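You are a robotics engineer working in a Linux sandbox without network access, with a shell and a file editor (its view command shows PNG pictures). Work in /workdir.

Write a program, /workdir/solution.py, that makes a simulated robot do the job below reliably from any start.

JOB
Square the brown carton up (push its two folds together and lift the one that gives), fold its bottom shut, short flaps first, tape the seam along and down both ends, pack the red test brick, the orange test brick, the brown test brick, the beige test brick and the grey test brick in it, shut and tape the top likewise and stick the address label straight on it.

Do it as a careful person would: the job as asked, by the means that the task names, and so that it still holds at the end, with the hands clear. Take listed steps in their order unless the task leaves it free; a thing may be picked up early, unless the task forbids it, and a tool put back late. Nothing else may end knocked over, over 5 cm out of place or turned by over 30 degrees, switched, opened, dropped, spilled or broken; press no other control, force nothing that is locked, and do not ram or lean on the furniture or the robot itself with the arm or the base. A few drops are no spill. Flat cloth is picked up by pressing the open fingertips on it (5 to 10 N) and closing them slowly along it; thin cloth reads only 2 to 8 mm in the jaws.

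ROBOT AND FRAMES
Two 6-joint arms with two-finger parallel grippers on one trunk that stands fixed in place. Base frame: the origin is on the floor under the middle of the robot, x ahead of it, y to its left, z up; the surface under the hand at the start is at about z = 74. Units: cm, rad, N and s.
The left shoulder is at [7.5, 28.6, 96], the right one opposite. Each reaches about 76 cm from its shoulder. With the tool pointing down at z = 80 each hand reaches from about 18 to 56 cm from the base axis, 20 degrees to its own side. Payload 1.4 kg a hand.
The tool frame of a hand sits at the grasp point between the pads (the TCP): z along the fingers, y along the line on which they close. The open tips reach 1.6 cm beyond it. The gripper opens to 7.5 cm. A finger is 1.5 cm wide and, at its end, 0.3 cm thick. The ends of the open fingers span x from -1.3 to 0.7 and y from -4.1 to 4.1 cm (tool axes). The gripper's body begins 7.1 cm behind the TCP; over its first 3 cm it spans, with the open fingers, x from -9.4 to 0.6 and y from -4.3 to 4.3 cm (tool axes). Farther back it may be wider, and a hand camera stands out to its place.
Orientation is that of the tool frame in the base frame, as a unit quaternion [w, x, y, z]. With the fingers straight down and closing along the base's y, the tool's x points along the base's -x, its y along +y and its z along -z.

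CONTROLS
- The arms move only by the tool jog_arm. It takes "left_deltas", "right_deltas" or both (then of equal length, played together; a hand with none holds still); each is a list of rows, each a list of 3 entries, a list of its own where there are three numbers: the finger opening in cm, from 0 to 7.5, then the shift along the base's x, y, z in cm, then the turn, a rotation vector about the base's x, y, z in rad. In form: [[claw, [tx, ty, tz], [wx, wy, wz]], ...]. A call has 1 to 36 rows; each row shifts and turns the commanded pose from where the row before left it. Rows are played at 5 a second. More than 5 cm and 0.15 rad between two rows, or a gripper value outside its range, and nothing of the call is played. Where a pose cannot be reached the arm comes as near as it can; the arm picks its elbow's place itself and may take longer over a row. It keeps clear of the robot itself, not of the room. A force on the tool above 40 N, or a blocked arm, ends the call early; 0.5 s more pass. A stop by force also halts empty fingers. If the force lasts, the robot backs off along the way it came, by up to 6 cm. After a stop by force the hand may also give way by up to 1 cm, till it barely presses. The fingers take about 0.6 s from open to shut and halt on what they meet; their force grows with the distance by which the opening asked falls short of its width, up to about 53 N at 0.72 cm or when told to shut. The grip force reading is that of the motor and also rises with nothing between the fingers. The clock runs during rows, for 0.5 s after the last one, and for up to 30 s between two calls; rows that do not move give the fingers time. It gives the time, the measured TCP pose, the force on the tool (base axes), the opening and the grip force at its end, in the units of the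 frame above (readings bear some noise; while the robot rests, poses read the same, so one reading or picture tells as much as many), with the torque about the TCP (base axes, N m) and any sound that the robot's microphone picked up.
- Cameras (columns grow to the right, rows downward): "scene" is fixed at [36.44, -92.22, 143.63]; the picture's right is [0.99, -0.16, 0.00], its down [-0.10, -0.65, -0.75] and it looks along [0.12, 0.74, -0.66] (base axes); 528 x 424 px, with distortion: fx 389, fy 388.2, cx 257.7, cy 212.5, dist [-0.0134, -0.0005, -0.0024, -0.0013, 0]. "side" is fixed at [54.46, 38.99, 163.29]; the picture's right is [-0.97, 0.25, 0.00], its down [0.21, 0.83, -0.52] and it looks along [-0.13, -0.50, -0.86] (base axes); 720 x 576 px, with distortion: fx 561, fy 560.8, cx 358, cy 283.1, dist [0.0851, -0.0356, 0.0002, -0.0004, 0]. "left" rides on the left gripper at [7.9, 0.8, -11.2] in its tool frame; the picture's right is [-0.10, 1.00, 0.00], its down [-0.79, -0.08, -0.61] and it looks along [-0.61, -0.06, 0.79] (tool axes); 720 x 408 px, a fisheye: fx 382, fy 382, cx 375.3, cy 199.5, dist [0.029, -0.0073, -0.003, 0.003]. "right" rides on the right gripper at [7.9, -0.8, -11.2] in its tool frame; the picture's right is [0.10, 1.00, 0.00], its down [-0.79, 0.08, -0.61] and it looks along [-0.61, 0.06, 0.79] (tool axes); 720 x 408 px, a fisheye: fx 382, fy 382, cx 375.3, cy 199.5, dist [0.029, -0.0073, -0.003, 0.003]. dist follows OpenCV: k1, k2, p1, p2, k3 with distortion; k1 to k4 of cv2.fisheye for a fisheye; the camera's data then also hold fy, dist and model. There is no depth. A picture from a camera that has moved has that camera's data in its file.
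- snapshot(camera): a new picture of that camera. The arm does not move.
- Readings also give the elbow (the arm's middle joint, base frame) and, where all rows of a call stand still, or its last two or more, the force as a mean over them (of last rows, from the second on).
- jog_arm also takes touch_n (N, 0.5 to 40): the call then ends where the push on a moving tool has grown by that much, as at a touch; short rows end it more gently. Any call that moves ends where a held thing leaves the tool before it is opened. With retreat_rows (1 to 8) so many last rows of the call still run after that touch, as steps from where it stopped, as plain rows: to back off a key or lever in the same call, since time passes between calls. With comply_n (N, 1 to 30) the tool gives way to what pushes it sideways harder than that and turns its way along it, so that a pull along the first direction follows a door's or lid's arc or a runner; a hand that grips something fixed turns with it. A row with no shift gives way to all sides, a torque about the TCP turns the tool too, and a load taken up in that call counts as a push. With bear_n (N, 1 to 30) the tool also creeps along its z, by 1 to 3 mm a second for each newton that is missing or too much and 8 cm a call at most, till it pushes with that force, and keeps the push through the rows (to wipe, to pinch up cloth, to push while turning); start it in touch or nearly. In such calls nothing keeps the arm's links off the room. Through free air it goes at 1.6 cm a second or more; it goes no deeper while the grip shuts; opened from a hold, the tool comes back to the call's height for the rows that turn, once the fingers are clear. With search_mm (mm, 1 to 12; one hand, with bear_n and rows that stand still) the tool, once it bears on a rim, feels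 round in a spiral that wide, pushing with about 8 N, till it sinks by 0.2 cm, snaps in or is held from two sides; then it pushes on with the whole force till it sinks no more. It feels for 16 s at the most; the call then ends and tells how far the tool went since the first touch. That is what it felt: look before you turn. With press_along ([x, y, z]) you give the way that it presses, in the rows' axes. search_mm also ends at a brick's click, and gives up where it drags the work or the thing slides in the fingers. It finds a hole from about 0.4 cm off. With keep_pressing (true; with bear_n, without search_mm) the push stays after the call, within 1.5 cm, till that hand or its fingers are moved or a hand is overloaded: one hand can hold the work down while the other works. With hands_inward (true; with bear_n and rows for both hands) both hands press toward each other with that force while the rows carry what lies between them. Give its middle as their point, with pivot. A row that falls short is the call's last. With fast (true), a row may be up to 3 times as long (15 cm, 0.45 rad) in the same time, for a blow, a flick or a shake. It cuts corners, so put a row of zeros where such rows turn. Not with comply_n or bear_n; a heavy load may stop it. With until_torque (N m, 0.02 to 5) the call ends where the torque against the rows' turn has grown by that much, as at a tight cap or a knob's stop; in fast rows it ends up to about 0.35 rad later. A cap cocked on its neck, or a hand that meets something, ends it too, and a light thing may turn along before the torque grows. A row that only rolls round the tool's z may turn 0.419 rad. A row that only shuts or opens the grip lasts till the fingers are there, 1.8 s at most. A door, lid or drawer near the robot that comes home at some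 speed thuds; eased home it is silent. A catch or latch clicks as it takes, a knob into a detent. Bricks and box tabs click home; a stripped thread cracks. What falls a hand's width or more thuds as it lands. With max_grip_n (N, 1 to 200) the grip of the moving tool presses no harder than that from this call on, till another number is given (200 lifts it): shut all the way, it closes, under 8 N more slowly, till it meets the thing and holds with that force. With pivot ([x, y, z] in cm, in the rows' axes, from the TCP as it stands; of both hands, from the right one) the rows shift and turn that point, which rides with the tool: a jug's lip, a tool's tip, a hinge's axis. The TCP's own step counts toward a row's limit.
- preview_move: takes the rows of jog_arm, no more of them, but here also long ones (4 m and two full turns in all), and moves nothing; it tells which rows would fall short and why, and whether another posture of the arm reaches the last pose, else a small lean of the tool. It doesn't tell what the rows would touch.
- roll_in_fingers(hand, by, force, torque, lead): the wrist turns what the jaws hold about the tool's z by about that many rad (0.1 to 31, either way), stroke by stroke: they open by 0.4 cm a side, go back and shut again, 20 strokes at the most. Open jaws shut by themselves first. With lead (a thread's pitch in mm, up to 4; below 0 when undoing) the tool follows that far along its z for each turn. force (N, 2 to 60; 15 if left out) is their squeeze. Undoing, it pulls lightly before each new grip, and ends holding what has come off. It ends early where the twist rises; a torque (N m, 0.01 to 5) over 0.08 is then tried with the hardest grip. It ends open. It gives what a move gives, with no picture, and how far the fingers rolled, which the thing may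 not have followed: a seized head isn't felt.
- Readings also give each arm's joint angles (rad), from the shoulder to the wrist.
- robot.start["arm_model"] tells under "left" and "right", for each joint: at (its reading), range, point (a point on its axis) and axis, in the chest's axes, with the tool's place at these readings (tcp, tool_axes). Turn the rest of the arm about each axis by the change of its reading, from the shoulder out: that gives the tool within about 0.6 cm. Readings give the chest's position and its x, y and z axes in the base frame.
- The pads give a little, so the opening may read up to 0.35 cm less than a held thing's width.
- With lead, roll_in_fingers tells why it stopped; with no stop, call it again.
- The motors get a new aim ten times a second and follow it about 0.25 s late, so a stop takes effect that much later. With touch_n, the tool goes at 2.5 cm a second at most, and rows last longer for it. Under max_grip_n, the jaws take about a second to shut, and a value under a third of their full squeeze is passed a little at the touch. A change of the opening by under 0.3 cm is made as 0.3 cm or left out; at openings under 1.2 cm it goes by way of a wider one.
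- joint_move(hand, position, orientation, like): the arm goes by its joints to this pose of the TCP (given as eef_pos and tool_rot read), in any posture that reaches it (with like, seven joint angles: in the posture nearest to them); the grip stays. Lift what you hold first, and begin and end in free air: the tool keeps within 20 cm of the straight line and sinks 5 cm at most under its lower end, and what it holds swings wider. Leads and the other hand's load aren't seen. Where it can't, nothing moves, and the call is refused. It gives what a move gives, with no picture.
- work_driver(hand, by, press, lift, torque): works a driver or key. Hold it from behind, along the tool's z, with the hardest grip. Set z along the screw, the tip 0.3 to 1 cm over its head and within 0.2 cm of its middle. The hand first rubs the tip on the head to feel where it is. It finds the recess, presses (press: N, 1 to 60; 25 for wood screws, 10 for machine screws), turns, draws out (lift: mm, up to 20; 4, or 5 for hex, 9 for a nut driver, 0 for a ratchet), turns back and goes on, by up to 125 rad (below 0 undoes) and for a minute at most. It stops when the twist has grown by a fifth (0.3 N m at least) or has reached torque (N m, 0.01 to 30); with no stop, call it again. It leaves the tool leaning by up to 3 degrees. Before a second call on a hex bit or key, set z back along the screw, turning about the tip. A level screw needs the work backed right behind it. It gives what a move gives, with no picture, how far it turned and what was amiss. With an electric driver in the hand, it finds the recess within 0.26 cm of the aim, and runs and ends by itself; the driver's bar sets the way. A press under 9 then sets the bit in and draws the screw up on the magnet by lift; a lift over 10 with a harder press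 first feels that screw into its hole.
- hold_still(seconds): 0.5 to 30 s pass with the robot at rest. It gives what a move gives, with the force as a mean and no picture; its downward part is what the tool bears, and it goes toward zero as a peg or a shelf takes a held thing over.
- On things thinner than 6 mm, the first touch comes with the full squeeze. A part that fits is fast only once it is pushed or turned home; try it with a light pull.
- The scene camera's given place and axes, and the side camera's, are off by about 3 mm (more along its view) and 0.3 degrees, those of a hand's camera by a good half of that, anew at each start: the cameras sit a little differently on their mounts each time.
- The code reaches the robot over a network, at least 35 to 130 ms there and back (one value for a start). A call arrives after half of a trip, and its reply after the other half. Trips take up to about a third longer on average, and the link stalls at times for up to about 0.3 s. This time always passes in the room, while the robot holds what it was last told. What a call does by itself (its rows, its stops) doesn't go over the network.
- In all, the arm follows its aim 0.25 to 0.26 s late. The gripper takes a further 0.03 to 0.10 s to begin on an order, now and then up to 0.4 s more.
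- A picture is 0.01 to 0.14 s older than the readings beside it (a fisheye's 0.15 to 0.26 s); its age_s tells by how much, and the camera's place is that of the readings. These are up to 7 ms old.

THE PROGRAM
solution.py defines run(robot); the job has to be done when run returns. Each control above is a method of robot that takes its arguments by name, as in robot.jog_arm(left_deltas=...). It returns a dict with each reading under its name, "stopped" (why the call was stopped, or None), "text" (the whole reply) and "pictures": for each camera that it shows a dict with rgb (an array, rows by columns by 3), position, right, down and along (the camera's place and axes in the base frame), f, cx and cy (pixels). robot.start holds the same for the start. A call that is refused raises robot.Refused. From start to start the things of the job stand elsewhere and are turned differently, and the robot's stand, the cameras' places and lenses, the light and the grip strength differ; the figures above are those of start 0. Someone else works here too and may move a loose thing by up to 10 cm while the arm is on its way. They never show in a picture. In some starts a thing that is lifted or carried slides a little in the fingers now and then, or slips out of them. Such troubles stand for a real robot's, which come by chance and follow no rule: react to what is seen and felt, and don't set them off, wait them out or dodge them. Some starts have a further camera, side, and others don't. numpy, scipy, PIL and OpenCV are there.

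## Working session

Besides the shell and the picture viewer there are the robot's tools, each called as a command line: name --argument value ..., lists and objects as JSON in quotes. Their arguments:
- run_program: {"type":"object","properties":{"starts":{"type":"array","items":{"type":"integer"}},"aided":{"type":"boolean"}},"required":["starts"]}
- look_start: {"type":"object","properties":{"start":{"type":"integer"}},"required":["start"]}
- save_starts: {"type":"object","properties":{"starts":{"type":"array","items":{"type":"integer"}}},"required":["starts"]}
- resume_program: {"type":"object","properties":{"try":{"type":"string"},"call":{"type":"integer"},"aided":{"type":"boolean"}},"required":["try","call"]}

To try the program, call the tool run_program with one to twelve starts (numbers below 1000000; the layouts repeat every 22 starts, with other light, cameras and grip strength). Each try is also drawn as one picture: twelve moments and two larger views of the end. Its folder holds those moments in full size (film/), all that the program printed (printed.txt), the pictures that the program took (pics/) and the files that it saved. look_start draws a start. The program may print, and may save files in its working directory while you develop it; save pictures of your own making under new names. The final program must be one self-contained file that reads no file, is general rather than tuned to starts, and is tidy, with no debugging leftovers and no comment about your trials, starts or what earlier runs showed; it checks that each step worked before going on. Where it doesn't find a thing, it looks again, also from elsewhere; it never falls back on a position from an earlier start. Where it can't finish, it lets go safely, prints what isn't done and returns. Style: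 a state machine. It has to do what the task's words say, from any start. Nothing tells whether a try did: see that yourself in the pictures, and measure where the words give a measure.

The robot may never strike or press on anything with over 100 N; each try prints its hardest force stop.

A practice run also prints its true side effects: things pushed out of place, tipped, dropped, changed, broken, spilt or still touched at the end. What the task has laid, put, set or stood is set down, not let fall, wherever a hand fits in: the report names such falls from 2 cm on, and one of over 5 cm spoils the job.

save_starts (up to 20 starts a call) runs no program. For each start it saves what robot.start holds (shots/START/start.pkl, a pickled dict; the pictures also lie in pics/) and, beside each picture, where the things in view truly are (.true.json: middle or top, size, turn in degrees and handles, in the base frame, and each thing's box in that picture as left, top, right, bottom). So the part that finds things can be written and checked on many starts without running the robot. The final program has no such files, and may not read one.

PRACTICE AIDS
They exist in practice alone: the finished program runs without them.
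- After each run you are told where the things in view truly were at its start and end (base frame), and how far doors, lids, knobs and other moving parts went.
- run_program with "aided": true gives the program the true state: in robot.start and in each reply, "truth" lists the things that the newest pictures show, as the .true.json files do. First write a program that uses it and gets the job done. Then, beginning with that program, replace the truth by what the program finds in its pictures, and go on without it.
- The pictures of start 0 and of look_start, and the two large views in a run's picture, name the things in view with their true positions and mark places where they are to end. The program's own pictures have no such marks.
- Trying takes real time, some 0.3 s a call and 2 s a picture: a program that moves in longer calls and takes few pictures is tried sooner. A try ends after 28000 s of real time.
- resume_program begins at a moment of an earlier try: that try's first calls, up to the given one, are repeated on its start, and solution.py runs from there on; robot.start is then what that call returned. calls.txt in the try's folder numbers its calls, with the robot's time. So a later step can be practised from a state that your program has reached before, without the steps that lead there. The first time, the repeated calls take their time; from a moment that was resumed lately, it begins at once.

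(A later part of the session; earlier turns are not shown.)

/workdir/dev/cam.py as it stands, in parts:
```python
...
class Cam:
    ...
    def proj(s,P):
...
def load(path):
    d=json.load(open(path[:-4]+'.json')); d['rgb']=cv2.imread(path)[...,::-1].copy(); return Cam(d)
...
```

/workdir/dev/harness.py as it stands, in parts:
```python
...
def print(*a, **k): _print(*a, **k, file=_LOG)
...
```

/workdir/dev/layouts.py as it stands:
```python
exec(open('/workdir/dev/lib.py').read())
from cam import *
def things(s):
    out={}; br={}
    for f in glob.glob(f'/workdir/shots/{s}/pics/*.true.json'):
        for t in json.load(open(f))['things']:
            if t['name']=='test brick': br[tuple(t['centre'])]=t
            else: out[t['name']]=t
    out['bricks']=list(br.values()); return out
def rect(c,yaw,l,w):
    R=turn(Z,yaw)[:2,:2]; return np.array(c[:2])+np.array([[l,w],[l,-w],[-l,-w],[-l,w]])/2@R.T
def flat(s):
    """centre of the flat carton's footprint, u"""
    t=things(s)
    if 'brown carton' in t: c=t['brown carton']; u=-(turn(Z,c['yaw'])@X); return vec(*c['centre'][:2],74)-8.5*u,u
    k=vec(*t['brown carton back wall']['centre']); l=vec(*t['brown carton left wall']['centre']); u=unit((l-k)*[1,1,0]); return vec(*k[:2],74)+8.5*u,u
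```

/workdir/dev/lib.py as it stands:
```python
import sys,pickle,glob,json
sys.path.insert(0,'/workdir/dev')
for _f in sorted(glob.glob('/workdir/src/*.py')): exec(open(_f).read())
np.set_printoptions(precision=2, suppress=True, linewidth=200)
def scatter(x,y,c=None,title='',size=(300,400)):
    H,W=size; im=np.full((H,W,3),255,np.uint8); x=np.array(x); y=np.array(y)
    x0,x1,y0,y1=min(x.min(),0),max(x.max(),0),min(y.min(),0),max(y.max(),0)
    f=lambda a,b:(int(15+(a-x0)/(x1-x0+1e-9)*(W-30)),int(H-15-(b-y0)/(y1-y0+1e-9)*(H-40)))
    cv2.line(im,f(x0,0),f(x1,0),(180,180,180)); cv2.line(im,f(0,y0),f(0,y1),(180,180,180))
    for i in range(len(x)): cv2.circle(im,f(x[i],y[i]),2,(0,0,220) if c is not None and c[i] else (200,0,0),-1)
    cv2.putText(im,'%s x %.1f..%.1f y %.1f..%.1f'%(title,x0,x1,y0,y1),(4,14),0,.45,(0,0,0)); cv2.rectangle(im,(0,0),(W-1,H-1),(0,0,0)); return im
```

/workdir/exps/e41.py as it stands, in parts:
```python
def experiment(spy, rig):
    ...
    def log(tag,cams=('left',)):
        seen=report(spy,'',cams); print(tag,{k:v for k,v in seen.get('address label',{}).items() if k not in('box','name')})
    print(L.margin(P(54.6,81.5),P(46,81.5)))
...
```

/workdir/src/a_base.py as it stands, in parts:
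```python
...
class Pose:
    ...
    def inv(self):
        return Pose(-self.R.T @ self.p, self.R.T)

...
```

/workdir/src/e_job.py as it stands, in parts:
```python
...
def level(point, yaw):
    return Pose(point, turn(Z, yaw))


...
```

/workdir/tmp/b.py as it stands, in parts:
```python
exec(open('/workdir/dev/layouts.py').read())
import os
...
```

View /workdir/tmp/s.png

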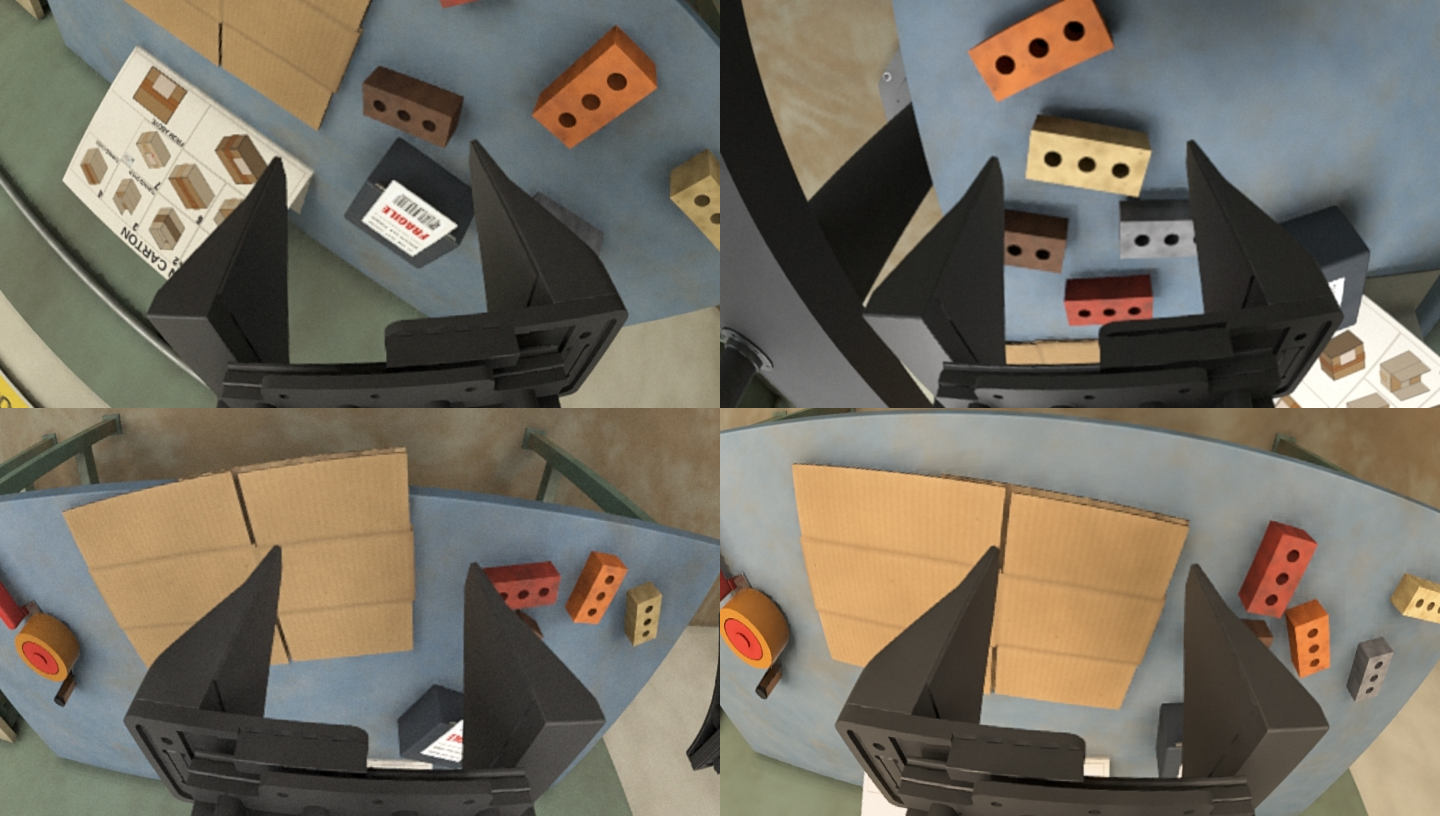

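```bash
cd /workdir; cat > tmp/a.py <<'E'
exec(open('/workdir/dev/layouts.py').read())
def feat(rgb):
    l=np.log(cv2.GaussianBlur(rgb.astype(np.float32),(0,0),.7)+8); return np.dstack([l.mean(2),l[...,0]-l[...,1],l[...,1]-l[...,2]])
def samp(F,c,P):
    u=c.proj(P); ok=(u>2).all(1)&(u<np.array(F.shape[1::-1])-3).all(1); u=np.round(u[ok]).astype(int); return F[u[:,1],u[:,0]]
rows=[]; tabs=[]
for s in range(26):
    t=things(s)
    for cam in ('scene','side'):
        c=load(glob.glob(f'shots/{s}/pics/*{cam}.png')[0]); F=feat(c.rgb)
        G=np.array([(x,y,74) for x in range(34,70,2) for y in range(-70,40,2)]); v=samp(F,c,G); w=v[:,1]+v[:,2]; tab=np.median(v[w<np.quantile(w,.35)],0); tabs.append(tab); F=F-tab
        vis={tuple(x.get('centre',[0])) for x in json.load(open(glob.glob(f'shots/{s}/pics/*{cam}.true.json')[0]))['things']}
        for b in t['bricks']:
            if tuple(b['centre']) not in vis: continue
            B=level(b['centre'],b['yaw']); v=samp(F,c,B([(x,y,1.6) for x in (-3.5,-1.3,1.3,3.5) for y in (-1.3,1.3)]))
            if len(v)>5: rows.append(('brick',*np.median(v,0)))
            v=samp(F,c,B([(x,0,1.6) for x in (-2.6,0,2.6)])); 
            if len(v)>2: rows.append(('hole',*np.median(v,0)))
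            sd=np.sign(B.inv()(c.p)[1]); v=samp(F,c,B([(x,2.1*sd,0) for x in (-3,-1,1,3)]))
            if len(v)>2 and abs(B.inv()(c.p)[1])>35: rows.append(('side',*np.median(v,0)))
        m,u=flat(s); v=samp(F,c,np.array([m+a*u+b*np.cross(u,Z)+Z for a in (-12,0,12) for b in (-8,0,8)])); rows.append(('carton',*np.median(v,0)))
        l=t['address label']; v=samp(F,c,level(l['centre'],l['yaw'])([(x,y,0) for x in np.linspace(-3.4,3.4,7) for y in np.linspace(-5.3,5.3,9)])); rows.append(('label',*np.median(v[v[:,0]>np.median(v[:,0])],0)))
        v=samp(F,c,np.array([(x,y,0) for x in range(20,60,5) for y in range(-40,60,10)])); v=v[v[:,1]+v[:,2]>.55]
        if len(v): rows.append(('floor',*np.median(v,0)))
print('table',np.quantile(tabs,[0,.5,1],axis=0))
im=np.full((500,1500,3),255,np.uint8); col=dict(brick=(0,0,0),hole=(255,0,255),side=(0,160,0),carton=(0,140,255),label=(255,0,0),floor=(0,0,255))
for n,L,a,b in rows:
    cv2.circle(im,(int(60+a*450),int(450-b*330)),2,col[n],-1); cv2.circle(im,(int(810+(a+b)*300),int(220-L*130)),2,col[n],-1)
for k in np.arange(0,1.6,.2): cv2.putText(im,'%.1f'%k,(int(50+k*450),490),0,.4,(0,0,0)); cv2.putText(im,'%.1f'%k,(5,int(454-k*330)),0,.4,(0,0,0))
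for k in np.arange(0,2.3,.4): cv2.putText(im,'%.1f'%k,(int(800+k*300),490),0,.4,(0,0,0))
for k in np.arange(-2,1.6,.5): cv2.putText(im,'%.1f'%k,(760,int(224-k*130)),0,.4,(0,0,0))
cv2.imwrite('tmp/s.png',im)
d=pickle.load(open('runs/051_start9/cal.pkl','rb'))
print([[t['centre'][:2] for t in e['truth'] if t['name']=='test brick' and t['centre'][0]<35.5 and t['centre'][1]>20] for e in d[:11]])
E
python3 tmp/a.py
```

```text
table [[ 4.64 -0.15 -0.12]
 [ 4.85 -0.09 -0.04]
 [ 5.09 -0.01  0.03]]
[[[35.0, 32.3]], [[35.0, 32.3]], [[35.0, 32.3]], [[35.0, 32.3]], [[35.0, 32.3]], [[35.0, 32.3]], [[35.0, 32.3]], [[35.0, 32.3]], [[30.5, 25.1]], [[30.5, 25.1]], [[30.5, 25.1]]]
```

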